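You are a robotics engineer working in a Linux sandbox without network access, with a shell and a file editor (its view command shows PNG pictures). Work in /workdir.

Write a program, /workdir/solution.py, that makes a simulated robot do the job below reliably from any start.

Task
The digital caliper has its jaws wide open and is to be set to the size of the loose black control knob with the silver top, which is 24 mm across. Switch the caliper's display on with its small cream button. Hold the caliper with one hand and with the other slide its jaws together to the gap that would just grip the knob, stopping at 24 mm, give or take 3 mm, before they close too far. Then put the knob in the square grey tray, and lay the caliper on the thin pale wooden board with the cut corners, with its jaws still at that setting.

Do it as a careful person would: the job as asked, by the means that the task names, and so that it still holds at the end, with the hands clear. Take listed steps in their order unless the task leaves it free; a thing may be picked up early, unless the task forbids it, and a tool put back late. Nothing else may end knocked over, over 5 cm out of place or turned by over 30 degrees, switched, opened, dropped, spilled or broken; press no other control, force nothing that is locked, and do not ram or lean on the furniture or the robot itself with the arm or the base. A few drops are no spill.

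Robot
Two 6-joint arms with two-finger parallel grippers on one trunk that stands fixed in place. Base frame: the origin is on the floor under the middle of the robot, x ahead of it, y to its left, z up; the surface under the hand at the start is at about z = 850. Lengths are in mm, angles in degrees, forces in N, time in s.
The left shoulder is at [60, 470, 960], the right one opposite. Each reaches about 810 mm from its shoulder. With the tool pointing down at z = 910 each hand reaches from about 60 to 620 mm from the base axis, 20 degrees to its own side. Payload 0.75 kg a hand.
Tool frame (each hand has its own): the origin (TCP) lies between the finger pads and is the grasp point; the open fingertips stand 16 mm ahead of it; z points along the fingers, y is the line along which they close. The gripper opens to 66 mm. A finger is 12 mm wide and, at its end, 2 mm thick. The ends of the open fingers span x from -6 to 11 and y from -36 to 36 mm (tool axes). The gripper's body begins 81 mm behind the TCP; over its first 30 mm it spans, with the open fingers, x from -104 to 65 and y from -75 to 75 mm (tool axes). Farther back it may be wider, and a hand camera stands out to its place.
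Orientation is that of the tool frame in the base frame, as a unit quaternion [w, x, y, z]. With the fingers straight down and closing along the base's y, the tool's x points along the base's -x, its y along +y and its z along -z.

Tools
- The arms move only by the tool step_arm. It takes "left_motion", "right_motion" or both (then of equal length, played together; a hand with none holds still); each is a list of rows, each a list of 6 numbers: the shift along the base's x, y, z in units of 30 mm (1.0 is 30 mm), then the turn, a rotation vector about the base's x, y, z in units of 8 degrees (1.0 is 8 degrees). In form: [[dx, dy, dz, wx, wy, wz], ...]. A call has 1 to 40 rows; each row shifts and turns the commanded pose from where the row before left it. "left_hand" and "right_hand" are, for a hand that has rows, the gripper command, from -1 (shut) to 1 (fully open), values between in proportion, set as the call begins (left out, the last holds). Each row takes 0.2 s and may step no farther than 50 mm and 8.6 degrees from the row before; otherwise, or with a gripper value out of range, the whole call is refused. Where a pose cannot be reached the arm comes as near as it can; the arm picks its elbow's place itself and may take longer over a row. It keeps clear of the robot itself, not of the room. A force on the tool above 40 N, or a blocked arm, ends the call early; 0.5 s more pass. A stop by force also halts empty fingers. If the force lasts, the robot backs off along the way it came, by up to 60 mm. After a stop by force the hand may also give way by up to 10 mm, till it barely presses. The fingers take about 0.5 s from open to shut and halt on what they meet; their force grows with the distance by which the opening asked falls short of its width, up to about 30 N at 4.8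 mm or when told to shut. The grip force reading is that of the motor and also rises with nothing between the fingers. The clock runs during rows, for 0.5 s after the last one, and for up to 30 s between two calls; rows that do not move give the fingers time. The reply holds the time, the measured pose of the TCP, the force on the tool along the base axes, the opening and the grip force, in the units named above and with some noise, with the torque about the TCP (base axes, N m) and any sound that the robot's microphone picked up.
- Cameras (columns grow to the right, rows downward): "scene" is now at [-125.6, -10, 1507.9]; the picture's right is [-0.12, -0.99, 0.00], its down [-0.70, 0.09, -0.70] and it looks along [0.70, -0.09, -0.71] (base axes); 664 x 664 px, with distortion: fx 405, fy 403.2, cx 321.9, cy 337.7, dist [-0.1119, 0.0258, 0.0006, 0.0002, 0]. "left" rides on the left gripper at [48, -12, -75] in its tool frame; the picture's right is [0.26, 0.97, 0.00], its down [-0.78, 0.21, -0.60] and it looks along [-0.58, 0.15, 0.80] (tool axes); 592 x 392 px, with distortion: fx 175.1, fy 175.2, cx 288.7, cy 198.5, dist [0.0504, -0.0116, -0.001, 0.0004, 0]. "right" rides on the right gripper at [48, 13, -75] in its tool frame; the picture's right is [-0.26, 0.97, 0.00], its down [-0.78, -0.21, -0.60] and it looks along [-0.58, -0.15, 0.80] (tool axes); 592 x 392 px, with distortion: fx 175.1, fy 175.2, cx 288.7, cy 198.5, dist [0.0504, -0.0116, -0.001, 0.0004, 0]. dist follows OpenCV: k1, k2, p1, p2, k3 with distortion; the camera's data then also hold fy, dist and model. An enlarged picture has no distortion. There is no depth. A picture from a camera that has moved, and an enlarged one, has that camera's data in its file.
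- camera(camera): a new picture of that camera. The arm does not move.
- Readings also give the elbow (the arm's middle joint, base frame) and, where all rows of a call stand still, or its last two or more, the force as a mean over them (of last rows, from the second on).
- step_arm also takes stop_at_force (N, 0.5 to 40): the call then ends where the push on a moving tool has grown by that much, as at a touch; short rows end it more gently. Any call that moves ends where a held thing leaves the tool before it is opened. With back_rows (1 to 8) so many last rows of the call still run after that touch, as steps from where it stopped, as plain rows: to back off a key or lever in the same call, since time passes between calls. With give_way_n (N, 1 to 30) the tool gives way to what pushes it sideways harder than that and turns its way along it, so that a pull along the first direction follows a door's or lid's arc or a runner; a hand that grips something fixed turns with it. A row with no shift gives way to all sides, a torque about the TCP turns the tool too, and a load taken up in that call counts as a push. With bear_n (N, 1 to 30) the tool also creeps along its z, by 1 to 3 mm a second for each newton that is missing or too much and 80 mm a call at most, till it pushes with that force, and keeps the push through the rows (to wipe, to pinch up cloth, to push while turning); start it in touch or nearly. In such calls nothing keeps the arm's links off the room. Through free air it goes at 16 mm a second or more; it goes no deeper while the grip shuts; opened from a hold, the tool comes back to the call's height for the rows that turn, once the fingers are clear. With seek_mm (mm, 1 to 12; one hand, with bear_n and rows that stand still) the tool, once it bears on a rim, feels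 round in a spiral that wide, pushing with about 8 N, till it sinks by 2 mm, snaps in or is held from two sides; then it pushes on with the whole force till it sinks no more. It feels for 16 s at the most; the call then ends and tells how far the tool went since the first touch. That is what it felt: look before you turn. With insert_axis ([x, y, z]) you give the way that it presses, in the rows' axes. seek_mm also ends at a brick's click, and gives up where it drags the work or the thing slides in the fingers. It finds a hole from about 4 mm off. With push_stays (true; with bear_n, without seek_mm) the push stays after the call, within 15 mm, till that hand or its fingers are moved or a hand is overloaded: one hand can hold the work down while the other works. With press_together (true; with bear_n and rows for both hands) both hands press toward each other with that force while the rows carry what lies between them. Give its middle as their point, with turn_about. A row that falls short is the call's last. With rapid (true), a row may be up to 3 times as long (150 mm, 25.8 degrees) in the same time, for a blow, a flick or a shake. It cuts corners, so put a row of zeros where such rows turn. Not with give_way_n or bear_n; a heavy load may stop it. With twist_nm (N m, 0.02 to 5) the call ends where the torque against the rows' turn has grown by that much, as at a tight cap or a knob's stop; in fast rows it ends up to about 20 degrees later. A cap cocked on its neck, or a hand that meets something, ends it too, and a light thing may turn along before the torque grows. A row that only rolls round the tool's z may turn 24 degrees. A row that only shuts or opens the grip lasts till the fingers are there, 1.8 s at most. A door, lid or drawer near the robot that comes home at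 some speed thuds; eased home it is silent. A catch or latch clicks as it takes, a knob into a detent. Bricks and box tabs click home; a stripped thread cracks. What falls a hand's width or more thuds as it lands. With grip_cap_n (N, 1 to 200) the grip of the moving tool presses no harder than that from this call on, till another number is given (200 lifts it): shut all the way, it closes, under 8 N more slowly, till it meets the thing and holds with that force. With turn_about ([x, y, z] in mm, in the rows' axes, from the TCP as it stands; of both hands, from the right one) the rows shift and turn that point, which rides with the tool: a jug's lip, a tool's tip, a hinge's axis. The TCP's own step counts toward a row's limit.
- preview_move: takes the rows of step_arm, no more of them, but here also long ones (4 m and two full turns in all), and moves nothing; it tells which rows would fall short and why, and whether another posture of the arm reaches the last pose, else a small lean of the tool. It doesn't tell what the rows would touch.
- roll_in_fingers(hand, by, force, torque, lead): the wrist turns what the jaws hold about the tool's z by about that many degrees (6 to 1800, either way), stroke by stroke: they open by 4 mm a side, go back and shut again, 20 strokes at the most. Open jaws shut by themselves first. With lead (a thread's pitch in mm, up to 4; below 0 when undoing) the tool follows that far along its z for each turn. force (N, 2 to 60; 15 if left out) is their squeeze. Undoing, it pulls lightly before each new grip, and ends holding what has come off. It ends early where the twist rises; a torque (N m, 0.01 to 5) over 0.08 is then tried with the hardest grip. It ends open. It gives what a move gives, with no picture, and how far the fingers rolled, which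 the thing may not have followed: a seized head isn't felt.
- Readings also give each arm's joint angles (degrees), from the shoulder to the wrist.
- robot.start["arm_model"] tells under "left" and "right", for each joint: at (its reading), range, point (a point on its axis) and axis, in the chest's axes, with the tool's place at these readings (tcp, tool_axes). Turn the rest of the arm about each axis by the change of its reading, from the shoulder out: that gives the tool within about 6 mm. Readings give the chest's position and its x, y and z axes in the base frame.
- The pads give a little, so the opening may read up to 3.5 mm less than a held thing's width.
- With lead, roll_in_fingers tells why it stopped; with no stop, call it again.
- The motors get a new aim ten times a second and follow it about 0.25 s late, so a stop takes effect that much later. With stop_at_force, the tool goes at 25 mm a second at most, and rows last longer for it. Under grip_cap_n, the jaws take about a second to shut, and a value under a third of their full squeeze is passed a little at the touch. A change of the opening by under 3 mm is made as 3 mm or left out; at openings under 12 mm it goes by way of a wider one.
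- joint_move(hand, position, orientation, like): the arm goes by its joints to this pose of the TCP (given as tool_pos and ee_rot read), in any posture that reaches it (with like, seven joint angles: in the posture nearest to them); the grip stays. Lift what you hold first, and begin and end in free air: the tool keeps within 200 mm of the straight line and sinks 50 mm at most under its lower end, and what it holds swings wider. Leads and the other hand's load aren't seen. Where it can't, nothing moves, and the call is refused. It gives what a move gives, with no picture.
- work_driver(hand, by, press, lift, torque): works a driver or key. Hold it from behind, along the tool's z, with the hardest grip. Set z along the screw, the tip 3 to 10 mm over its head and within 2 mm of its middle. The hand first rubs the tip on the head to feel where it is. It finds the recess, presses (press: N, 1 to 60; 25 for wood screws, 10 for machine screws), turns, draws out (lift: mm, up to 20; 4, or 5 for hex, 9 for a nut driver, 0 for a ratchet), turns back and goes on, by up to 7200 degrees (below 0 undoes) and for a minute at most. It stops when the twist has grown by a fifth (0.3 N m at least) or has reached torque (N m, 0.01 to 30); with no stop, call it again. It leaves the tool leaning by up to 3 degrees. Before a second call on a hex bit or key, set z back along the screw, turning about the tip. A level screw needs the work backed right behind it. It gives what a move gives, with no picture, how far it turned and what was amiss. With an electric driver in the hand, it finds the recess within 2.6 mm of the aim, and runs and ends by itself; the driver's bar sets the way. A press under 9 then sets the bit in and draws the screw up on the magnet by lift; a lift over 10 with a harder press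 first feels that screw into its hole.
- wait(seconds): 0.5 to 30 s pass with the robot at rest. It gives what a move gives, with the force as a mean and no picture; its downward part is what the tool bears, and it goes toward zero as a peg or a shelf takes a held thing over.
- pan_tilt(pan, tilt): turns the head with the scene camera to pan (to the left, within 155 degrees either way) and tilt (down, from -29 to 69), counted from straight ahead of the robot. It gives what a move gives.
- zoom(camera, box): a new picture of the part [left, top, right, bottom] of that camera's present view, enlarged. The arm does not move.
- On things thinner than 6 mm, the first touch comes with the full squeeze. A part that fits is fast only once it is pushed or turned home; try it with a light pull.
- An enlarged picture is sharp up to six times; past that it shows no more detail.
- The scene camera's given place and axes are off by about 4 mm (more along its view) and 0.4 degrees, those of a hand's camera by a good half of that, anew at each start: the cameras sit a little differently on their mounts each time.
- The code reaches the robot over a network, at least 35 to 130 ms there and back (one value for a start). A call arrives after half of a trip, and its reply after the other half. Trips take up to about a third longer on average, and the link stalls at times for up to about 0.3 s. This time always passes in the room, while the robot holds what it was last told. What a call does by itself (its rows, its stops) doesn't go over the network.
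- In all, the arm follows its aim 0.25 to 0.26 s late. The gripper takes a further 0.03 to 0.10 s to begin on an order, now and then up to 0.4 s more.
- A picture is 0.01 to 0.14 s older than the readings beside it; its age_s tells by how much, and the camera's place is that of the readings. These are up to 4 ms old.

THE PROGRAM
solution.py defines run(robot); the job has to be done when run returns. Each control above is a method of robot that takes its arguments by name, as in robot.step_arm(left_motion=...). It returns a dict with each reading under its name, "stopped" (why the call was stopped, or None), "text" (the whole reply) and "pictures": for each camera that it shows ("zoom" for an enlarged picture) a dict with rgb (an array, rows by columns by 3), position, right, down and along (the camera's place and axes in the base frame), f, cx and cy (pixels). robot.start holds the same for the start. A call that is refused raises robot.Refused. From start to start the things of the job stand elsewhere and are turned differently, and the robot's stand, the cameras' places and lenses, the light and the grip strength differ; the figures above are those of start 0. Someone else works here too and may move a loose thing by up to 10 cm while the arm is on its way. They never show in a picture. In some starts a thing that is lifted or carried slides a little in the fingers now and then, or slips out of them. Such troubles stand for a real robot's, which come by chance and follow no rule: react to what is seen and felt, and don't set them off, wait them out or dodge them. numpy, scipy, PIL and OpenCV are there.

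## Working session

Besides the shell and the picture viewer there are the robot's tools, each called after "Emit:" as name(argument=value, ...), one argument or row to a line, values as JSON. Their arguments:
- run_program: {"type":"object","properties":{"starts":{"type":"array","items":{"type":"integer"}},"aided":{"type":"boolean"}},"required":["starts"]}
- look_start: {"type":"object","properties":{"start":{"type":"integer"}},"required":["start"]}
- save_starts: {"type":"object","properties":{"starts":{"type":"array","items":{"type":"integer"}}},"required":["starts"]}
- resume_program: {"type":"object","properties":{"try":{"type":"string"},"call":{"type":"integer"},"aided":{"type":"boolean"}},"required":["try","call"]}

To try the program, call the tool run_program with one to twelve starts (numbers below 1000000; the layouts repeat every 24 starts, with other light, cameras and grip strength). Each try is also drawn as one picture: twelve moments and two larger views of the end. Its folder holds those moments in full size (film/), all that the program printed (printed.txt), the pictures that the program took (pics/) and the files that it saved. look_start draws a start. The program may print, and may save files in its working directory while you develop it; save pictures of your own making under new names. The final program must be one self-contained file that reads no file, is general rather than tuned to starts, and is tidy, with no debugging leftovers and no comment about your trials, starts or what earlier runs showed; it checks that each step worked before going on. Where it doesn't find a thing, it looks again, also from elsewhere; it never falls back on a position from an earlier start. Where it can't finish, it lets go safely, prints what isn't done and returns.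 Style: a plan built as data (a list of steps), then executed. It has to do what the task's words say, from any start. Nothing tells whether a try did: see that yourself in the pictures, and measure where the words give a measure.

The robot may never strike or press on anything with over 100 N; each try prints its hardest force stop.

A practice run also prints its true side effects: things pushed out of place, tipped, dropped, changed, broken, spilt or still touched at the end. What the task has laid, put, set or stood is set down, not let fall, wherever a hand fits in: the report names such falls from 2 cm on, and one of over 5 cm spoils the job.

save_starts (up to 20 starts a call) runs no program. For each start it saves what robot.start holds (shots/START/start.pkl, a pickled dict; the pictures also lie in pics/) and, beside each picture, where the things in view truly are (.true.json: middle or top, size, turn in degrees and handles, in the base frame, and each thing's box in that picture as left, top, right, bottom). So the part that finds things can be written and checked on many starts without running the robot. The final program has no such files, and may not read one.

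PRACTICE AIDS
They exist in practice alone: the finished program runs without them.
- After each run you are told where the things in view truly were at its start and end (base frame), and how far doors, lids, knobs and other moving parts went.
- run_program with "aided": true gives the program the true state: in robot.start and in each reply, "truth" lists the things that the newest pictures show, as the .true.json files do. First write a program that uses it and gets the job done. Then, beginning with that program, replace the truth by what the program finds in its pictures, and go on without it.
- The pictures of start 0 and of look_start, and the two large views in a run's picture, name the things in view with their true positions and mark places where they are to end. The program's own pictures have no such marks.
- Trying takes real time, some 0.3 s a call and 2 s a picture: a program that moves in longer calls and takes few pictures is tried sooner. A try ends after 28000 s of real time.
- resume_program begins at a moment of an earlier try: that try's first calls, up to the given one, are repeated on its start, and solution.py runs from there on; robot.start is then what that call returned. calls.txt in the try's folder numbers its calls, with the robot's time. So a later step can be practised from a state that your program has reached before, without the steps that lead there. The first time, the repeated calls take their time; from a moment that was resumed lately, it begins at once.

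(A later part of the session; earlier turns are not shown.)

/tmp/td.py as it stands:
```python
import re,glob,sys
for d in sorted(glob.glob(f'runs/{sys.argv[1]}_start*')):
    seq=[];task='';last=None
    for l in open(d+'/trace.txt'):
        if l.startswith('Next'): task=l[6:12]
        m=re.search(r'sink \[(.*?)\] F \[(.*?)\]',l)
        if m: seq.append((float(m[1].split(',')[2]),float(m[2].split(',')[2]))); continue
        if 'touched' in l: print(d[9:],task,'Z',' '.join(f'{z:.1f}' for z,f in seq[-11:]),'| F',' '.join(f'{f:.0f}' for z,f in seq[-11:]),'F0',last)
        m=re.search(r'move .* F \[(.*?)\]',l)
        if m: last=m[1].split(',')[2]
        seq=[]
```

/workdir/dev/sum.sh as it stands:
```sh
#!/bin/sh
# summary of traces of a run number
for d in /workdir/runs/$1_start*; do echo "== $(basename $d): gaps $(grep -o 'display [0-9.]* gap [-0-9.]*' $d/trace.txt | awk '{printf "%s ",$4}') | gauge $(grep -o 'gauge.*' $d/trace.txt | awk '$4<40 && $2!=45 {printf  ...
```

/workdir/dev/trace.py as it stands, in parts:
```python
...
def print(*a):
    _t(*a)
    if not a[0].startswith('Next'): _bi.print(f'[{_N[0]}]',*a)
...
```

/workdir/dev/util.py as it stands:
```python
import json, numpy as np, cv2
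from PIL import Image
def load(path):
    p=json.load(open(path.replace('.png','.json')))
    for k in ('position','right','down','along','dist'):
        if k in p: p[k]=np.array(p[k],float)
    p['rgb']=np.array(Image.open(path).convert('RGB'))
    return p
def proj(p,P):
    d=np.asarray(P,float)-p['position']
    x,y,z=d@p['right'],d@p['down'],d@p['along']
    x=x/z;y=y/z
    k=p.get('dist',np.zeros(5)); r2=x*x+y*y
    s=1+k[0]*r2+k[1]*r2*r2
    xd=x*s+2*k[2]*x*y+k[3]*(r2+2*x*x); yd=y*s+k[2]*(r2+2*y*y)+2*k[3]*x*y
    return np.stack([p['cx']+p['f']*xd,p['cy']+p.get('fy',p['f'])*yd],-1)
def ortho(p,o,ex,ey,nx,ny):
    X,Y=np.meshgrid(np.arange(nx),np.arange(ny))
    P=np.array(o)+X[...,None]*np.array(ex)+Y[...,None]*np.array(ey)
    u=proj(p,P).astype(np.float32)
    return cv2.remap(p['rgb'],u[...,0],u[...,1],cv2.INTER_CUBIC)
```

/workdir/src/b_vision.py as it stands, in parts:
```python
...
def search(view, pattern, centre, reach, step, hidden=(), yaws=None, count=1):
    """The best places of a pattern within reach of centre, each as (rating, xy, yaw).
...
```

```bash
cd /workdir; grep -n "stopped" runs/015_start19/trace.txt | head -2 | cut -c1-60; awk '/^Next: slide/{p=1} p' runs/015_start19/trace.txt | head -64 | cut -c1-150 | tail -42; echo; sed -n 14,24p runs/014_start17/trace.txt | cut -c1-150; echo;  sed -n 14,24p runs/014_start13/trace.txt | cut -c1-150; dev/sum.sh 015; python3 /tmp/td.py 014
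```

```text
83:   stopped: clock: 115.8 | left_tool_pos: [306.9, 438.8, 
84:   ! open_to stopped in row 1 (right hand): the force on 
    sight caliper moved [6.5, -3.4, 7.4] tilt [-2.5, 1.9] yaw -88.7 z 7.4 gap 68.6 168 0.87
    offsets [0.8, 0.1, 0.5, -2.5, 0.4, 0.1] left [1.8, 0.3, 0.0, -0.4, 0.6, -0.4]
 [44] left open_to 50 -> 50.0 0.0
 [45] left move [360.0, -56.0, 891.0] hd 90 err [0.0, 1.2, -1.1] [0.2, -0.0, -0.2] F [-2.0, 0.0, 5.0] w 50.0
 [46] left look shift [-0.8, 2.5, 0.4]
    sight caliper moved [0.6, 0.4, 0.5] tilt [-0.4, 0.6] yaw -90.2 z 0.5 gap 68.7 173 0.87
 [47] left move [361.0, -55.0, 878.0] hd 90 err [0.0, -0.1, 0.4] [-0.0, -0.1, -0.4] F [2.0, -2.0, 5.0] w 50.0
 [48]   sink [-0.1, 0.0, 5.9] F [1.0, -3.0, 4.0] 50.0
 [49]   sink [-0.3, 0.1, 2.5] F [4.0, -3.0, 4.0] 50.0
 [50]   sink [-0.5, 0.4, 1.7] F [2.0, -4.0, 4.0] 50.0
 [51]   sink [-0.2, 0.4, 0.4] F [-0.0, 0.0, 5.0] 50.0
 [52] left open_to 0 -> 28.1 21.9
 [53] left move [361.0, -16.0, 872.0] hd 90 err [0.5, -1.1, 0.6] [-0.0, 0.1, 0.0] F [12.0, -16.0, -5.0] w 28.1
 [54] left look shift [-0.8, 2.5, 0.4]
    gauge 31.2 -> 31.2
 [56] left look shift [-0.8, 2.5, 0.4]
    gauge 28.3 -> 28.3
 [58] left look shift [-0.8, 2.5, 0.4]
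    gauge 26.3 -> 26.5
 [60] left look shift [-0.8, 2.5, 0.4]
    gauge 24.7 -> 24.5
 [61] left open_to 46 -> 46.1 0.0
 [62] left move [362.0, -10.0, 911.0] hd 90 err [2.0, 0.6, 3.5] [0.0, -0.2, 0.6] F [1.0, -0.0, -8.0] w 46.1
 [63] left move [364.0, -9.0, 965.0] hd 91 err [-0.0, -1.8, 0.4] [-0.6, -0.1, -0.3] F [-0.0, -2.0, -9.0] w 46.1
 [64] left move [304.0, 442.0, 1061.0] hd 180 err [0.9, 1.9, 7.8] [-0.1, -2.3, 0.5] F [2.0, -2.0, -7.0] w 46.1
 [65] left open_to 66 -> 66.0 0.0
   stopped: clock: 115.8 | left_tool_pos: [306.9, 438.8, 1073.1] | left_ee_rot: [0.026, -0.011, 0.999, -0.025] | left_force: [-0.6, 0.9, -1.0] | left_
   ! open_to stopped in row 1 (right hand): the force on the tool passed its limit at 40 N (the readings are from after the stop); the commanded pose 
Beginning again: stopped in row 1 (right hand): the force on the tool passed its limit at 40 N (the readings are from after the stop); the commanded p
 [67] right open_to 51 -> 50.3 0.1
 [68] right move [357.0, -160.0, 903.0] hd -91 err [1.2, -0.2, -1.2] [-0.6, 0.3, -0.1] F [-0.0, 0.0, -10.0] w 50.7
 [69] right move [358.0, -160.0, 951.0] hd -91 err [-0.9, 0.6, -0.8] [0.4, -0.3, 0.4] F [-0.0, 1.0, -8.0] w 50.7
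 [70] right move [304.0, -442.0, 1061.0] hd 180 err [-0.0, 3.0, 1.8] [-0.3, 0.7, 0.4] F [-9.0, -2.0, -8.0] w 50.7
 [71] right open_to 66 -> 65.6 0.2
    rating caliper 0.54 [357.0, 20.0]
 [73] found caliper [357.0, 19.8] -90 scene
    gauge 45.0 -> 24.0
    display 0.56 gap 24.3 support 0.89 z -0.8 tilt [-0.0, 1.1]
    rating tray 0.97 [508.0, 142.0]
 [74] found tray [508.4, 141.6] -2 scene
    rating knob 0.83 [455.0, 44.0]
 [75] found knob [454.6, 44.2] 4 scene

 [10] left move [353.0, -23.0, 900.0] hd 128 err [1.5, -2.0, 6.3] [-0.2, -0.0, -0.1] F [15.0, -27.0, 0.0] w 0.0
 [11] left look shift [-0.6, 0.3, -1.2]
    sight caliper moved [-0.2, 0.5, 0.6] tilt [-1.4, -0.8] yaw -90.0 z 0.5 gap 70.6 180 0.9
 [12] left move [352.0, -23.0, 889.0] hd 128 err [0.3, 0.3, -0.9] [-0.2, -0.2, -0.0] F [9.0, -13.0, -3.0] w 0.0
 [13]   sink [-0.8, 0.5, 6.7] F [8.0, -14.0, -3.0] 0.0
 [14]   sink [-0.8, 0.4, 7.0] F [4.0, -6.0, -3.0] 0.0
 [15]   sink [-0.6, 0.0, 7.4] F [2.0, -4.0, -4.0] 0.0
 [16]   sink [0.3, -1.1, 7.7] F [8.0, -13.0, -0.0] 0.0
 [17]   sink [0.5, -1.3, 7.9] F [8.0, -15.0, 0.0] 0.0
 [17] left touched err [0.5, -1.3, 7.9] [-0.8, -0.5, -0.1] F [8.0, -15.0, 0.0]
 [18] left move [353.0, -25.0, 924.0] hd 128 err [0.5, 0.1, 0.7] [0.1, 0.0, -0.1] F [-1.0, 1.0, -9.0] w 0.0

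 [10] left move [356.0, -28.0, 900.0] hd 128 err [-0.2, 2.3, -5.9] [0.3, 0.2, -0.0] F [-5.0, 10.0, 0.0] w 0.0
 [11] left look shift [0.4, -0.6, -1.8]
    sight caliper moved [-0.0, -0.1, 0.9] tilt [0.7, -0.3] yaw -90.2 z 1.1 gap 70.6 152 0.87
 [12] left move [356.0, -29.0, 889.0] hd 127 err [0.2, -0.2, 3.1] [-0.1, 0.0, -0.2] F [14.0, -23.0, 1.0] w 0.0
 [13]   sink [-0.1, -0.2, 9.6] F [15.0, -25.0, 1.0] 0.0
 [14]   sink [0.0, -0.6, 9.7] F [14.0, -24.0, 1.0] 0.0
 [15]   sink [0.2, -0.6, 7.6] F [15.0, -26.0, 2.0] 0.0
 [16]   sink [-0.7, 0.6, 4.2] F [16.0, -28.0, 0.0] 0.0
 [17]   sink [-0.6, 0.3, 4.3] F [9.0, -15.0, -2.0] 0.0
 [18]   sink [-0.1, -0.4, 4.9] F [10.0, -17.0, -0.0] 0.0
 [19]   sink [-0.2, -0.2, 3.9] F [13.0, -25.0, 1.0] 0.0
== 015_start18: gaps 70.09 71.83 23.82 23.83 23.72  | gauge 30.2 28.3 25.2 23.8  | touch [0.6,-2.5,-1.1] [1.5,-0.2,-0.4] [2.0,-1.6,-1.2] [1.0,0.6,0.6] 
== 015_start19: gaps 70.07 68.59 24.3 24.42 24.72  | gauge 31.2 28.3 26.5 24.5  | touch [0.6,1.4,-1.6] [0.2,-0.1,-0.7] [1.7,-0.5,-0.2] [0.8,0.6,1.5] 
== 015_start20: gaps 70.04 67.25 23.52 23.49 23.51  | gauge 32.6 29.9 28.4 25.9 24.0  | touch [0.7,2.0,-1.2] [0.1,0.2,-0.5] [1.9,-1.0,-0.1] [0.1,0.8,-0.0] 
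== 015_start21: gaps 70.13 70.0 72.35 23.92 23.89 25.08 25.24  | gauge 30.7 28.5 26.2 23.8  | touch [0.3,-1.9,0.1] [-0.5,0.4,-0.9] [0.9,-0.8,1.1] [0.0,-1.3,-1.8] [1.1,1.5,-1.3] 
== 015_start22: gaps 70.17 73.04 24.79 24.79 25.33  | gauge 29.5 27.6 24.9  | touch [0.5,-1.0,-0.9] [-0.6,0.2,-1.4] [0.9,-0.3,-2.0] [0.6,1.0,2.7] 
== 015_start23: gaps 70.07 71.77 24.06 24.05 24.56  | gauge 30.1 28.0 25.0 24.1  | touch [0.7,-2.1,-1.5] [-0.2,-0.2,-0.3] [0.0,0.3,-0.7] [1.3,-0.0,-1.6] 
start13 switch Z 9.6 9.7 7.6 4.2 4.3 4.9 3.9 3.4 3.1 | F 1 1 2 0 -2 -0 1 2 1 F0  1.0
start13 switch Z 4.6 2.8 2.3 -0.0 -0.4 -0.5 -0.5 -0.4 | F 5 6 6 8 9 11 12 13 F0  7.0
start13 slide  Z 6.2 5.0 2.7 0.2 -0.5 -0.5 -0.5 | F 6 6 6 5 6 10 12 F0  7.0
start13 put th Z 10.6 9.3 6.9 4.5 3.7 0.7 0.2 0.0 -0.0 | F 7 6 5 5 6 4 7 9 12 F0  6.0
start13 lay th Z 10.1 8.3 6.8 5.3 3.6 1.7 0.6 0.4 0.2 | F 6 4 5 7 6 6 5 6 12 F0  6.0
start15 switch Z 1.9 1.4 0.7 0.4 0.2 0.0 | F 5 5 5 7 9 12 F0  6.0
start15 slide  Z 4.9 3.9 2.3 0.9 0.6 0.6 | F 6 6 7 6 8 11 F0  5.0
start15 put th Z 10.7 8.6 8.2 6.6 5.3 4.4 2.2 -0.4 -1.2 -1.8 -2.1 | F 6 5 6 4 5 6 6 4 5 5 9 F0  6.0
start15 lay th Z 10.7 8.8 6.5 6.1 4.4 3.1 1.1 0.8 0.5 | F 5 4 4 5 6 6 6 9 13 F0  6.0
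start16 switch Z 6.3 4.4 3.0 1.8 0.9 -0.2 -0.5 -0.7 -0.6 | F 6 5 4 6 6 8 10 12 14 F0  6.0
start16 slide  Z 4.8 2.0 0.5 -0.2 -0.2 -0.2 | F 6 4 5 6 8 9 F0  5.0
start16 put th Z 10.8 7.3 5.1 2.1 0.8 -0.5 -1.6 -1.6 -1.7 -1.6 -1.7 | F 5 4 3 1 2 2 2 3 5 10 11 F0  6.0
start16 lay th Z 8.0 6.6 5.5 2.5 1.1 -0.8 -2.2 -3.9 -3.6 -4.0 -4.0 | F 7 7 8 6 5 6 5 6 7 10 13 F0  8.0
start17 switch Z 6.7 7.0 7.4 7.7 7.9 | F -3 -3 -4 -0 0 F0  -3.0
start17 switch Z 1.9 1.5 1.3 0.9 0.5 -0.9 -1.2 -1.0 | F 5 4 5 4 5 7 12 13 F0  6.0
start17 slide  Z 3.7 1.6 -0.1 -0.1 0.0 -0.1 | F 5 5 6 5 7 11 F0  6.0
start17 put th Z 8.4 7.3 5.7 3.5 2.9 2.0 0.1 -0.7 -0.9 -1.1 -1.0 | F 6 6 6 6 6 6 6 8 9 10 12 F0  7.0
start17 lay th Z 8.0 6.1 4.0 2.5 1.2 0.7 -0.2 -1.2 -1.4 | F 3 -0 1 2 2 2 5 7 11 F0  5.0
start4 switch Z 5.3 3.3 1.6 0.5 -0.4 -0.4 -0.6 -0.6 | F 5 4 6 6 10 8 12 15 F0  7.0
start4 slide  Z 5.3 4.2 2.5 0.5 -0.4 -0.5 -0.6 | F 4 6 7 5 5 8 12 F0  5.0
start4 put th Z 9.0 7.2 5.5 4.4 3.8 2.1 1.7 -0.7 -1.2 -1.3 | F 3 4 2 5 4 5 5 6 8 9 F0  5.0
start4 lay th Z 12.3 10.6 9.0 6.9 5.3 3.2 2.3 1.3 0.5 0.2 | F 6 6 6 5 4 3 4 6 8 12 F0  6.0
start9 switch Z 5.8 5.0 3.3 2.8 0.0 -0.3 -0.1 -0.5 -0.5 -0.5 | F 4 6 6 6 7 9 10 8 12 15 F0  6.0
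start9 slide  Z 5.2 4.0 3.6 3.2 2.9 0.9 0.7 | F 4 2 4 4 6 4 7 F0  4.0
start9 put th Z 10.8 10.2 8.5 7.4 6.5 4.9 3.0 1.6 0.1 -0.6 | F 6 6 6 5 5 6 5 4 7 12 F0  6.0
start9 lay th Z 9.6 8.1 5.5 4.3 3.4 1.7 0.7 0.6 0.6 | F 6 6 5 5 7 5 7 8 13 F0  5.0
```

```bash
cd /workdir; awk '/^Next: slide/{p=1} p' runs/015_start19/trace.txt | head -20 | cut -c1-150; grep stopped: runs/015_start19/trace.txt | head -1; sed -n 60,68p runs/015_start19/calls.txt | cut -c1-250
cat > /tmp/el.py <<'E'
exec(open('/workdir/dev/lib.py').read())
rows=[]
for run in sorted(glob.glob('runs/01[45]_*')):
    L={e[1]:e for e in pickle.load(open(run+'/log.pkl','rb')) if e[0]=='lead'}
    for l in open(run+'/trace.txt'):
        m=re.search(r'\[(\d+)\] (\w+) move (\[.*?\]) hd (\S+) err (\[.*?\]) (\[.*?\]) F (\[.*?\])',l)
        if m and int(m[1]) in L:
            e=L[int(m[1])]; F=np.array(eval(m[7])); err=np.array(eval(m[5]))
            if eval(m[3])[2]<910: rows.append((e[3][2],np.linalg.norm(F),np.linalg.norm(err)))
R=np.array(rows)
for lo in range(20,140,10):
    k=(R[:,0]>=lo)&(R[:,0]<lo+10)
    if k.any(): print(lo,k.sum(),'F mean/max',R[k,1].mean().round(1),R[k,1].max().round(1),'err mean/max',R[k,2].mean().round(1),R[k,2].max().round(1))
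E
python3 /tmp/el.py
```

```text
Next: slide the jaws to the knob's size.
 [27] right move [358.0, -162.0, 958.0] hd -90 err [-6.5, 1.3, -8.5] [-1.1, 2.2, 0.4] F [-10.0, -7.0, -0.0] w 65.6
 [28] right move [358.0, -162.0, 913.0] hd -90 err [-1.4, 0.1, -0.6] [-0.2, 0.2, 0.4] F [1.0, 2.0, 6.0] w 65.6
 [29] right look shift [-3.5, 0.1, 3.6]
    sight caliper moved [1.0, -0.6, 0.3] tilt [-0.5, 0.2] yaw -89.9 z 0.3 gap 68.6 257 0.87
    offsets [0.0, -0.2, 0.2, 3.0, -0.8, 1.4] left [0.5, 0.3, 0.1, -0.3, 0.2, 0.0]
 [30] right open_to 37 -> 36.7 0.2
 [31] right move [359.0, -161.0, 887.0] hd -90 err [-0.4, -0.5, 2.1] [0.0, -0.1, 0.2] F [2.0, 1.0, 7.0] w 36.7
 [32] right look shift [-3.5, 0.1, 3.6]
    sight caliper moved [-0.2, -0.3, 0.1] tilt [-0.2, 0.0] yaw -90.0 z 0.2 gap 68.6 233 0.85
 [33] right move [359.0, -162.0, 875.0] hd -90 err [1.1, -0.5, -1.4] [0.0, 0.0, 0.1] F [3.0, 0.0, 6.0] w 36.7
 [34]   sink [1.2, -0.9, 3.5] F [3.0, 0.0, 7.0] 36.7
 [35]   sink [0.5, -1.4, 2.0] F [3.0, 0.0, 6.0] 36.7
 [36]   sink [-0.4, -0.4, -0.3] F [0.0, -2.0, 6.0] 36.7
 [37]   sink [-0.2, -0.3, -0.7] F [-0.0, -2.0, 8.0] 36.6
 [38]   sink [0.0, -0.2, -0.7] F [-2.0, -4.0, 9.0] 36.7
 [39]   sink [0.2, -0.1, -0.7] F [-3.0, -7.0, 12.0] 37.2
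 [39] right touched err [0.2, -0.1, -0.7] [0.0, 0.0, -0.3] F [-3.0, -7.0, 12.0]
 [40] right open_to 0 -> 15.0 22.2
 [41] left move [358.0, -56.0, 962.0] hd 90 err [-6.9, 2.0, -19.1] [1.9, 2.0, -0.4] F [-11.0, 15.0, -2.0] w 66.0
   stopped: clock: 115.8 | left_tool_pos: [306.9, 438.8, 1073.1] | left_ee_rot: [0.026, -0.011, 0.999, -0.025] | left_force: [-0.6, 0.9, -1.0] | left_mean force: [1.95, -0.79, -4.98] | left_moment: [-0.08, -0.19, 0.02] | left_width: 66.0 | left_grasp_force: 0.0 | left_joint angles: [5.2, -22.9, 0.0, 110.5, 2.5, 89.3, 6.3] | left_elbow: [-2.1, 476.0, 1259.0] | right_tool_pos: [355.7, -164.8, 864.1] | right_ee_rot: [-0.205, 0.698, -
60 104.7 s camera
61 105.8 s step_arm
62 107.9 s step_arm
63 109.7 s step_arm
64 114.1 s step_arm
65 115.0 s step_arm
66 115.8 s step_arm
67 116.8 s step_arm
68 119.0 s step_arm
40 2 F mean/max 7.4 7.8 err mean/max 2.1 3.3
50 28 F mean/max 15.5 31.9 err mean/max 2.8 23.4
60 32 F mean/max 10.3 25.6 err mean/max 2.1 9.5
70 45 F mean/max 9.5 24.7 err mean/max 1.7 7.9
80 46 F mean/max 10.1 24.4 err mean/max 1.6 4.6
90 34 F mean/max 13.2 22.8 err mean/max 2.2 5.4
100 25 F mean/max 12.3 19.9 err mean/max 2.1 5.0
110 25 F mean/max 10.0 17.3 err mean/max 1.9 4.1
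120 11 F mean/max 10.4 15.9 err mean/max 1.9 3.5
130 7 F mean/max 11.4 14.5 err mean/max 2.0 4.2
```

```bash
cd /workdir; cat > solution.py <<'E'
def run(robot):
    def show(r): print({k[6:]:r[k] for k in r if k.startswith('right_') and k[6:] in('tool_pos','force','moment','width','grasp_force')}, r.get('stopped'))
    show(robot.start)
    for w in (20,25,30,38):
        show(robot.step_arm(right_motion=[[0]*6],right_hand=2*w/66-1))
E
sed -n 38,42p runs/015_start19/calls.txt; grep -n "\[66\]\|\[65\]" runs/015_start19/trace.txt | cut -c1-80
```

```text
38 74.8 s step_arm
39 75.9 s step_arm
40 76.9 s step_arm
41 82.8 s step_arm
42 84.6 s step_arm
82: [65] left open_to 66 -> 66.0 0.0
```

Emit:
resume_program(
  try="015_start19",
  call=65,
  aided=true,
)

```text
start 19: the program ran to its end; ended at 119 s after 4 calls; force stops 0; side effects: none; picture: runs/016_start19/film.png
truly, at the start (base frame, mm): digital caliper middle [349.0, -67.0, 853.0], turned -90.0 degrees; caliper slider middle [360.0, -63.0, 857.0], slid to 70.0 (shut 0.0, open 149.0); spare control knob middle [462.0, 40.0, 857.0], turned 68.0 degrees; grey tray top [519.0, 138.0, 854.0], turned 178.0 degrees; maple cover blank middle [360.0, -321.0, 854.0], turned 37.0 degrees; grey tray middle [519.0, 138.0, 862.0], turned 178.0 degrees; soldering jig middle [540.0, -30.0, 864.0], turned -75.0 degrees; pot nut spanner middle [480.0, 275.0, 851.0], turned -88.0 degrees; white guitar pick middle [528.0, 245.0, 851.0], turned -86.0 degrees; orange guitar pick middle [528.0, 285.0, 851.0], turned -122.0 degrees; steel bridge plate middle [645.0, -40.0, 857.0], turned -98.0 degrees
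truly, at the end (base frame, mm): digital caliper middle [350.0, -65.0, 853.0], turned -90.0 degrees; caliper slider middle [361.0, -16.0, 857.0], slid to 24.3 (shut 0.0, open 149.0); spare control knob middle [462.0, 40.0, 857.0], turned 68.0 degrees; grey tray top [519.0, 138.0, 854.0], turned 178.0 degrees; maple cover blank middle [360.0, -321.0, 854.0], turned 37.0 degrees; soldering jig middle [540.0, -30.0, 864.0], turned -75.0 degrees; brass wire brush middle [532.0, 469.0, 862.0], turned -98.0 degrees; steel bridge plate middle [645.0, -40.0, 857.0], turned -98.0 degrees; pot nut spanner middle [480.0, 275.0, 851.0], turned -88.0 degrees; grey tray middle [519.0, 138.0, 862.0], turned 178.0 degrees; orange guitar pick middle [528.0, 285.0, 851.0], turned -122.0 degrees; yoghurt cup middle [584.0, 544.0, 877.0], turned -160.0 degrees; white guitar pick middle [528.0, 245.0, 851.0], turned -86.0 degrees; yellow applicator sponge middle [740.0, -150.0, 860.0]; plastic template middle [309.0, 610.0, 731.0], turned -90.0 degrees; white applicator sponge middle [740.0, -235.0, 860.0]
truly, parts that move: caliper slider slides from 0 (shut) to 149 (open) mm: 70 at the start, 24.3 to 70 on the way, 24.3 at the end; bass volume knob turns from 0 (shut) to 300 (open) degrees: 200 at the start, 200 to 200 on the way, 200 at the end
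{'tool_pos': [357.3, -165.6, 863.7], 'force': [-3.8, -4.0, 11.0], 'moment': [-0.07, 0.01, -0.01], 'width': 15.1, 'grasp_force': 21.6} None
{'tool_pos': [356.7, -165.4, 863.9], 'force': [2.3, -1.8, 13.6], 'moment': [-0.1, 0.53, 0.32], 'width': 21.8, 'grasp_force': 3.9} None
{'tool_pos': [357.7, -165.4, 864.0], 'force': [-4.4, -3.8, 8.9], 'moment': [-0.08, 0.04, -0.01], 'width': 24.5, 'grasp_force': 0.1} None
{'tool_pos': [358.7, -165.8, 864.0], 'force': [-2.8, -4.0, 7.9], 'moment': [0.12, 0.28, 0.08], 'width': 29.8, 'grasp_force': 0.2} None
{'tool_pos': [360.1, -166.1, 864.0], 'force': [0.4, -2.4, 7.2], 'moment': [0.12, 0.29, 0.08], 'width': 36.7, 'grasp_force': 0.0} None
```

```bash
cd /workdir; cat > solution.py <<'E'
def run(robot):
    def show(n,r): print(n,{k[6:]:r[k] for k in r if k.startswith('right_') and k[6:] in('tool_pos','force','moment','width')}, (r.get('stopped') or '')[:20])
    Z=[[0]*6]
    for k in range(3):
        show('open',robot.step_arm(right_motion=Z,right_hand=2*38/66-1))
        show('shut',robot.step_arm(right_motion=Z,right_hand=-1))
    show('ease',robot.step_arm(right_motion=[[0,0,9/30,0,0,0]]+Z*2))
    for k in range(3):
        show('open',robot.step_arm(right_motion=Z,right_hand=2*38/66-1))
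        show('shut',robot.step_arm(right_motion=Z,right_hand=-1))
E
```

```text
(no output)
```

Emit:
resume_program(
  try="015_start19",
  call=65,
  aided=true,
)

```text
start 19: the program ran to its end; ended at 127 s after 13 calls; force stops 1, the hardest at 40 N; side effects: caliper is still touched; picture: runs/017_start19/film.png
truly, at the start (base frame, mm): digital caliper middle [349.0, -67.0, 853.0], turned -90.0 degrees; caliper slider middle [360.0, -63.0, 857.0], slid to 70.0 (shut 0.0, open 149.0); spare control knob middle [462.0, 40.0, 857.0], turned 68.0 degrees; grey tray top [519.0, 138.0, 854.0], turned 178.0 degrees; maple cover blank middle [360.0, -321.0, 854.0], turned 37.0 degrees; grey tray middle [519.0, 138.0, 862.0], turned 178.0 degrees; soldering jig middle [540.0, -30.0, 864.0], turned -75.0 degrees; pot nut spanner middle [480.0, 275.0, 851.0], turned -88.0 degrees; white guitar pick middle [528.0, 245.0, 851.0], turned -86.0 degrees; orange guitar pick middle [528.0, 285.0, 851.0], turned -122.0 degrees; steel bridge plate middle [645.0, -40.0, 857.0], turned -98.0 degrees
truly, at the end (base frame, mm): digital caliper middle [347.0, -66.0, 853.0], turned -91.0 degrees; caliper slider middle [359.0, -17.0, 857.0], slid to 24.3 (shut 0.0, open 149.0); spare control knob middle [462.0, 40.0, 857.0], turned 68.0 degrees; grey tray top [519.0, 138.0, 854.0], turned 178.0 degrees; maple cover blank middle [360.0, -321.0, 854.0], turned 37.0 degrees; soldering jig middle [540.0, -30.0, 864.0], turned -75.0 degrees; brass wire brush middle [532.0, 469.0, 862.0], turned -98.0 degrees; steel bridge plate middle [645.0, -40.0, 857.0], turned -98.0 degrees; pot nut spanner middle [480.0, 275.0, 851.0], turned -88.0 degrees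; grey tray middle [519.0, 138.0, 862.0], turned 178.0 degrees; orange guitar pick middle [528.0, 285.0, 851.0], turned -122.0 degrees; yoghurt cup middle [584.0, 544.0, 877.0], turned -160.0 degrees; white guitar pick middle [528.0, 245.0, 851.0], turned -86.0 degrees; plastic template middle [309.0, 610.0, 731.0], turned -90.0 degrees; yellow applicator sponge middle [740.0, -150.0, 860.0]; spare guitar neck middle [505.0, -503.0, 863.0], turned -90.0 degrees
truly, parts that move: caliper slider slides from 0 (shut) to 149 (open) mm: 70 at the start, 24.3 to 70 on the way, 24.3 at the end
open {'tool_pos': [355.8, -164.9, 864.0], 'force': [1.5, -0.6, -1.2], 'moment': [0.05, 0.13, 0.07], 'width': 33.2} stopped in row 1 (ri
shut {'tool_pos': [355.8, -164.9, 864.1], 'force': [-1.0, -1.3, 0.5], 'moment': [0.07, 0.09, -0.01], 'width': 15.1} 
open {'tool_pos': [355.7, -165.0, 864.0], 'force': [-1.3, -1.4, 0.8], 'moment': [0.03, 0.05, -0.01], 'width': 37.7} 
shut {'tool_pos': [355.9, -165.2, 864.0], 'force': [-0.3, -1.0, 1.5], 'moment': [0.09, 0.15, 0.0], 'width': 15.1} 
open {'tool_pos': [354.0, -165.3, 864.0], 'force': [-7.4, -4.5, 0.4], 'moment': [0.03, -0.29, -0.23], 'width': 37.4} 
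shut {'tool_pos': [354.8, -164.5, 864.7], 'force': [-0.5, -0.1, 2.0], 'moment': [-0.09, 0.35, 0.32], 'width': 15.1} 
ease {'tool_pos': [353.8, -165.9, 864.3], 'force': [-0.7, 0.5, -8.5], 'moment': [0.09, -0.41, -0.31], 'width': 15.1} 
open {'tool_pos': [353.6, -166.5, 864.3], 'force': [3.3, 1.5, -6.4], 'moment': [0.04, 0.17, 0.06], 'width': 38.1} 
shut {'tool_pos': [353.3, -166.3, 864.7], 'force': [0.1, 0.9, -0.4], 'moment': [-0.08, -0.44, -0.19], 'width': 15.1} 
open {'tool_pos': [353.5, -165.9, 865.2], 'force': [5.7, 1.5, -5.1], 'moment': [-0.07, 0.25, 0.21], 'width': 38.1} 
shut {'tool_pos': [353.6, -166.2, 865.3], 'force': [4.6, 3.1, 0.0], 'moment': [-0.14, 0.22, 0.2], 'width': 15.0} 
open {'tool_pos': [353.2, -165.9, 865.7], 'force': [-2.7, 0.1, -6.3], 'moment': [-0.09, -0.42, -0.19], 'width': 38.1} 
shut {'tool_pos': [353.4, -166.4, 865.6], 'force': [2.0, 1.5, -0.2], 'moment': [0.09, 0.3, 0.14], 'width': 15.0}
```

```bash
cd /workdir; cat > dev/forces.py <<'E'
exec(open('/workdir/dev/lib.py').read())
for run in sorted(sum([glob.glob(f'runs/{a}_*') for a in sys.argv[1:]],[])):
    L={e[1]:e for e in pickle.load(open(run+'/log.pkl','rb')) if e[0]=='lead'}
    best={};task='';el=0
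    for l in open(run+'/trace.txt'):
        if l.startswith('Next'): task=l[6:9]
        m=re.search(r'\[(\d+)\] .* F (\[.*?\])',l)
        if m:
            if int(m[1]) in L: el=L[int(m[1])][3][2]
            F=np.linalg.norm(eval(m[2]))
            if F>best.get(task,(0,))[0]: best[task]=(round(F),round(el))
    print(run[5:],best)
E
python3 dev/forces.py 013 014 015; grep -h "move" runs/01[45]_*/trace.txt | python3 -c "
import sys,re
for l in sys.stdin:
    m=re.search(r'move (\[.*?\]) hd (\S+) err (\[.*?\])',l)
    if m and eval(m[1])[2]<925 and sum(v*v for v in eval(m[3]))>81: print(l.strip()[:140])"
```

```text
013_start10 {'': (15, 111), 'swi': (25, 64), 'sli': (21, 104), 'put': (18, 104), 'lay': (38, 43)}
013_start11 {'': (13, 111), 'swi': (32, 49), 'sli': (21, 71), 'put': (33, 47), 'lay': (24, 74)}
013_start12 {'': (15, 110), 'swi': (34, 45), 'sli': (22, 75), 'put': (22, 73), 'lay': (27, 58)}
013_start4 {'': (15, 110), 'swi': (29, 50), 'sli': (23, 75), 'put': (23, 60), 'lay': (31, 54)}
013_start5 {'': (15, 111), 'swi': (28, 58), 'sli': (20, 122), 'put': (21, 96), 'lay': (36, 40)}
013_start6 {'': (16, 111), 'swi': (29, 54), 'sli': (23, 80), 'put': (20, 93), 'lay': (31, 55)}
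013_start7 {'': (13, 111), 'swi': (30, 50), 'sli': (26, 58), 'put': (27, 56), 'lay': (30, 47)}
013_start9 {'': (15, 111), 'swi': (27, 52), 'sli': (17, 94)}
014_start13 {'': (15, 111), 'swi': (34, 49), 'sli': (21, 91), 'put': (28, 59), 'lay': (21, 87)}
014_start15 {'': (14, 111), 'swi': (24, 71), 'sli': (27, 53), 'put': (26, 56), 'lay': (24, 67)}
014_start16 {'': (15, 111), 'swi': (20, 75), 'sli': (23, 91), 'put': (26, 58), 'lay': (22, 70)}
014_start17 {'': (15, 110), 'swi': (34, 49), 'sli': (21, 78), 'put': (23, 67), 'lay': (24, 59)}
014_start4 {'': (15, 111), 'swi': (30, 56), 'sli': (24, 85), 'put': (34, 45), 'lay': (31, 46)}
014_start9 {'': (15, 111), 'swi': (31, 52), 'sli': (24, 82), 'put': (29, 50), 'lay': (32, 50)}
015_start18 {'': (15, 111), 'swi': (32, 49), 'sli': (20, 77), 'put': (20, 83), 'lay': (22, 60)}
015_start19 {'': (13, 110), 'swi': (18, 74), 'sli': (21, 85), 'put': (22, 62), 'lay': (20, 73)}
015_start20 {'': (15, 111), 'swi': (22, 73), 'sli': (22, 85), 'put': (23, 75), 'lay': (22, 74)}
015_start21 {'': (14, 110), 'swi': (27, 46), 'sli': (20, 102), 'put': (30, 52), 'lay': (27, 51)}
015_start22 {'': (15, 110), 'swi': (30, 35), 'sli': (19, 92), 'put': (18, 84), 'lay': (29, 50)}
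015_start23 {'': (14, 111), 'swi': (30, 51), 'sli': (21, 92), 'put': (24, 70), 'lay': (23, 61)}
[10] left move [350.0, -25.0, 900.0] hd 127 err [1.0, -2.0, 23.3] [-2.3, -0.9, -0.2] F [15.0, -26.0, 2.0] w 0.0
[122] right move [380.0, 27.0, 877.0] hd -86 err [1.8, 2.0, 9.1] [0.6, -0.7, 0.0] F [7.0, 10.0, 5.0] w 49.9
```

```bash
cd /workdir; f=$(grep -l "2.0, 23.3" runs/01[45]_*/trace.txt); echo $f; sed -n 7,20p $f | cut -c1-140; cat > /tmp/bi.py <<'E'
import pickle,sys,numpy as np
np.set_printoptions(suppress=True,linewidth=220,precision=2,floatmode='fixed',sign=' ')
for e in pickle.load(open(sys.argv[1]+'/log.pkl','rb')):
    if e[0]=='lead' and e[2]==sys.argv[2] and e[1]<int(sys.argv[3]): print(e[1],'q',e[3][1:4].round(),'lead',e[4][:4],'went',e[5][:4].clip(-9,9),'bias',e[7][:4])
E
python3 /tmp/bi.py $(dirname $f) left 60; python3 /tmp/bi.py runs/014_start17 left 50
```

```text
runs/015_start18/trace.txt
Next: switch the caliper's display on.
 [6] left move [350.0, -27.0, 971.0] hd 127 err [-5.0, -1.4, -13.9] [0.6, 0.5, -0.0] F [-14.0, 25.0, -6.0] w 66.1
 [7] left move [350.0, -27.0, 926.0] hd 127 err [-1.4, -0.2, -0.7] [0.3, 0.3, -0.1] F [15.0, -28.0, 2.0] w 66.1
 [8] left look shift [-0.0, 0.6, -3.2]
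    sight caliper moved [0.5, -1.7, 1.8] tilt [-1.6, 0.2] yaw -91.9 z 1.8 gap 70.2 261 0.91
    offsets [0.2, 0.2, -0.0, -0.9, 0.8, 2.0] left [0.0, 1.6, -0.1, -0.5, 0.1, -0.3]
 [9] left open_to 0 -> 0.0 19.1
 [10] left move [350.0, -25.0, 900.0] hd 127 err [1.0, -2.0, 23.3] [-2.3, -0.9, -0.2] F [15.0, -26.0, 2.0] w 0.0
 [11] left look shift [-0.0, 0.6, -3.2]
    sight caliper moved [0.0, 0.4, 0.1] tilt [-0.7, -0.2] yaw -90.2 z 0.1 gap 70.4 209 0.92
 [12] left move [350.0, -25.0, 888.0] hd 127 err [0.4, 0.7, 2.3] [-0.3, -0.7, -0.3] F [2.0, -1.0, 6.0] w 0.0
 [13]   sink [-0.6, 0.7, 7.5] F [-1.0, 2.0, 4.0] 0.0
 [14]   sink [-0.9, 1.2, 3.2] F [-3.0, 6.0, 3.0] 0.0
 [15]   sink [-0.9, 1.0, 1.8] F [-7.0, 12.0, 3.0] 0.0
2 q [-21.00 111.00   1.00] lead [ 0.79 -0.88  1.30 -0.83] went [-9.00 -1.01  5.70  1.06] bias [ 0.90 -0.04  0.95 -0.95]
6 q [44.00 43.00 -1.00] lead [ 0.53  1.05 -1.75 -0.90] went [ 9.00  9.00 -9.00 -0.98] bias [ 0.42 -0.17 -1.40 -0.78]
7 q [43.00 49.00 -1.00] lead [ 0.22 -1.66 -0.66 -1.03] went [-0.39  0.25  5.65  0.04] bias [ 0.33 -2.88 -1.01 -0.91]
10 q [41.00 55.00 -0.00] lead [ 0.36 -1.80 -0.65 -1.26] went [-0.59 -2.38  4.74  1.61] bias [ 0.47 -0.57 -1.00 -1.38]
12 q [42.00 58.00 -1.00] lead [ 0.51  1.32 -1.50 -1.07] went [ 0.23  2.13  2.32 -1.02] bias [ 0.40  0.10 -1.85 -0.95]
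21 q [42.00 54.00 -1.00] lead [ 0.39 -1.40 -2.09 -0.87] went [ 0.01 -0.77 -4.93 -0.05] bias [ 0.40 -0.17 -1.74 -0.95]
22 q [42.00 45.00 -1.00] lead [ 0.38  1.15 -1.93 -1.01] went [ 0.02  0.86 -9.00  0.09] bias [ 0.40 -0.07 -1.58 -0.95]
23 q [-22.00 109.00   0.00] lead [ 0.92 -0.52  0.18 -1.03] went [-9.00 -9.00 -9.00 -1.94] bias [ 1.03  0.32  0.53 -0.91]
41 q [ 29.00  77.00  27.00] lead [ 0.70  0.22 -0.09 -0.91] went [ 9.00  9.00 -9.00  9.00] bias [ 0.59 -1.01  0.26 -1.03]
42 q [ 30.00  81.00  31.00] lead [ 0.49  0.37  0.41 -1.30] went [-0.44  1.62  3.84  4.09] bias [ 0.60 -0.85  0.06 -1.42]
45 q [ 32.00  84.00  33.00] lead [ 0.47  0.55  0.17 -1.47] went [-0.34  1.75  2.39  3.18] bias [ 0.58 -0.67 -0.18 -1.59]
47 q [ 33.00  84.00  35.00] lead [ 0.43  0.64 -0.02 -1.26] went [-0.08  1.29  0.72  1.42] bias [ 0.54 -0.59 -0.37 -1.38]
52 q [ 28.00  94.00  40.00] lead [ 0.49 -1.76 -0.00 -1.64] went [-3.62 -5.01  8.82  4.90] bias [ 0.60 -0.58 -0.35 -1.76]
2 q [-21.00 110.00   1.00] lead [ 1.15 -0.84  1.86 -0.92] went [-9.00 -1.23  9.00  1.48] bias [ 1.26 -0.01  1.51 -1.04]
6 q [43.00 44.00 -1.00] lead [ 0.55  1.53 -2.75 -0.97] went [ 9.00  9.00 -9.00 -1.16] bias [ 0.44  0.31 -2.40 -0.85]
7 q [44.00 50.00 -1.00] lead [ 0.13  1.10 -2.50 -1.08] went [-0.63  0.79  5.07  0.18] bias [ 0.24 -0.13 -2.85 -0.96]
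10 q [43.00 54.00 -0.00] lead [ 0.19 -1.59 -0.86 -0.94] went [-1.23 -1.37  4.51  4.59] bias [ 0.30 -0.36 -1.21 -1.06]
12 q [42.00 59.00 -1.00] lead [ 0.44 -1.34 -1.52 -1.14] went [ 0.30 -0.56  4.79 -0.97] bias [ 0.33 -0.12 -1.87 -1.02]
18 q [41.00 55.00 -1.00] lead [ 0.38 -1.47 -1.84 -1.02] went [-0.05 -0.74 -5.52  0.03] bias [ 0.33 -0.25 -1.49 -1.02]
19 q [40.00 46.00 -1.00] lead [ 0.32  1.24 -2.07 -0.92] went [ 0.01  0.96 -9.00 -0.08] bias [ 0.33  0.01 -1.72 -1.02]
20 q [-22.00 109.00   0.00] lead [ 1.38 -0.77  0.62 -1.04] went [-9.00 -9.00 -9.00 -2.76] bias [ 1.49  0.08  0.97 -0.92]
24 q [44.00 42.00 -1.00] lead [ 0.39  0.96 -1.69 -0.74] went [ 9.00  9.00 -9.00  0.21] bias [ 0.28 -0.27 -1.34 -0.86]
25 q [44.00 49.00 -1.00] lead [ 0.18 -1.76 -0.79 -1.07] went [-1.23  0.03  5.90  0.28] bias [ 0.29 -0.53 -1.14 -1.19]
28 q [42.00 56.00 -1.00] lead [ 0.31 -1.42 -1.18 -1.15] went [-0.42 -0.55  5.54  0.43] bias [ 0.42 -0.19 -1.53 -1.27]
30 q [43.00 58.00 -1.00] lead [ 0.42  0.79 -0.66 -1.23] went [ 0.40  0.46  1.70 -0.66] bias [ 0.31 -0.44 -1.01 -1.11]
39 q [40.00 57.00 -1.00] lead [ 0.35 -0.98 -2.81 -1.16] went [-0.04 -1.86 -3.18  0.09] bias [ 0.31  0.24 -2.46 -1.11]
40 q [40.00 48.00 -1.00] lead [ 0.36  1.21 -2.62 -0.90] went [-0.05  0.67 -9.00 -0.18] bias [ 0.31 -0.01 -2.27 -1.02]
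41 q [-21.00 108.00   0.00] lead [ 1.41 -0.92  0.55 -1.14] went [-9.00 -9.00 -9.00 -1.20] bias [ 1.52 -0.07  0.90 -1.02]
```

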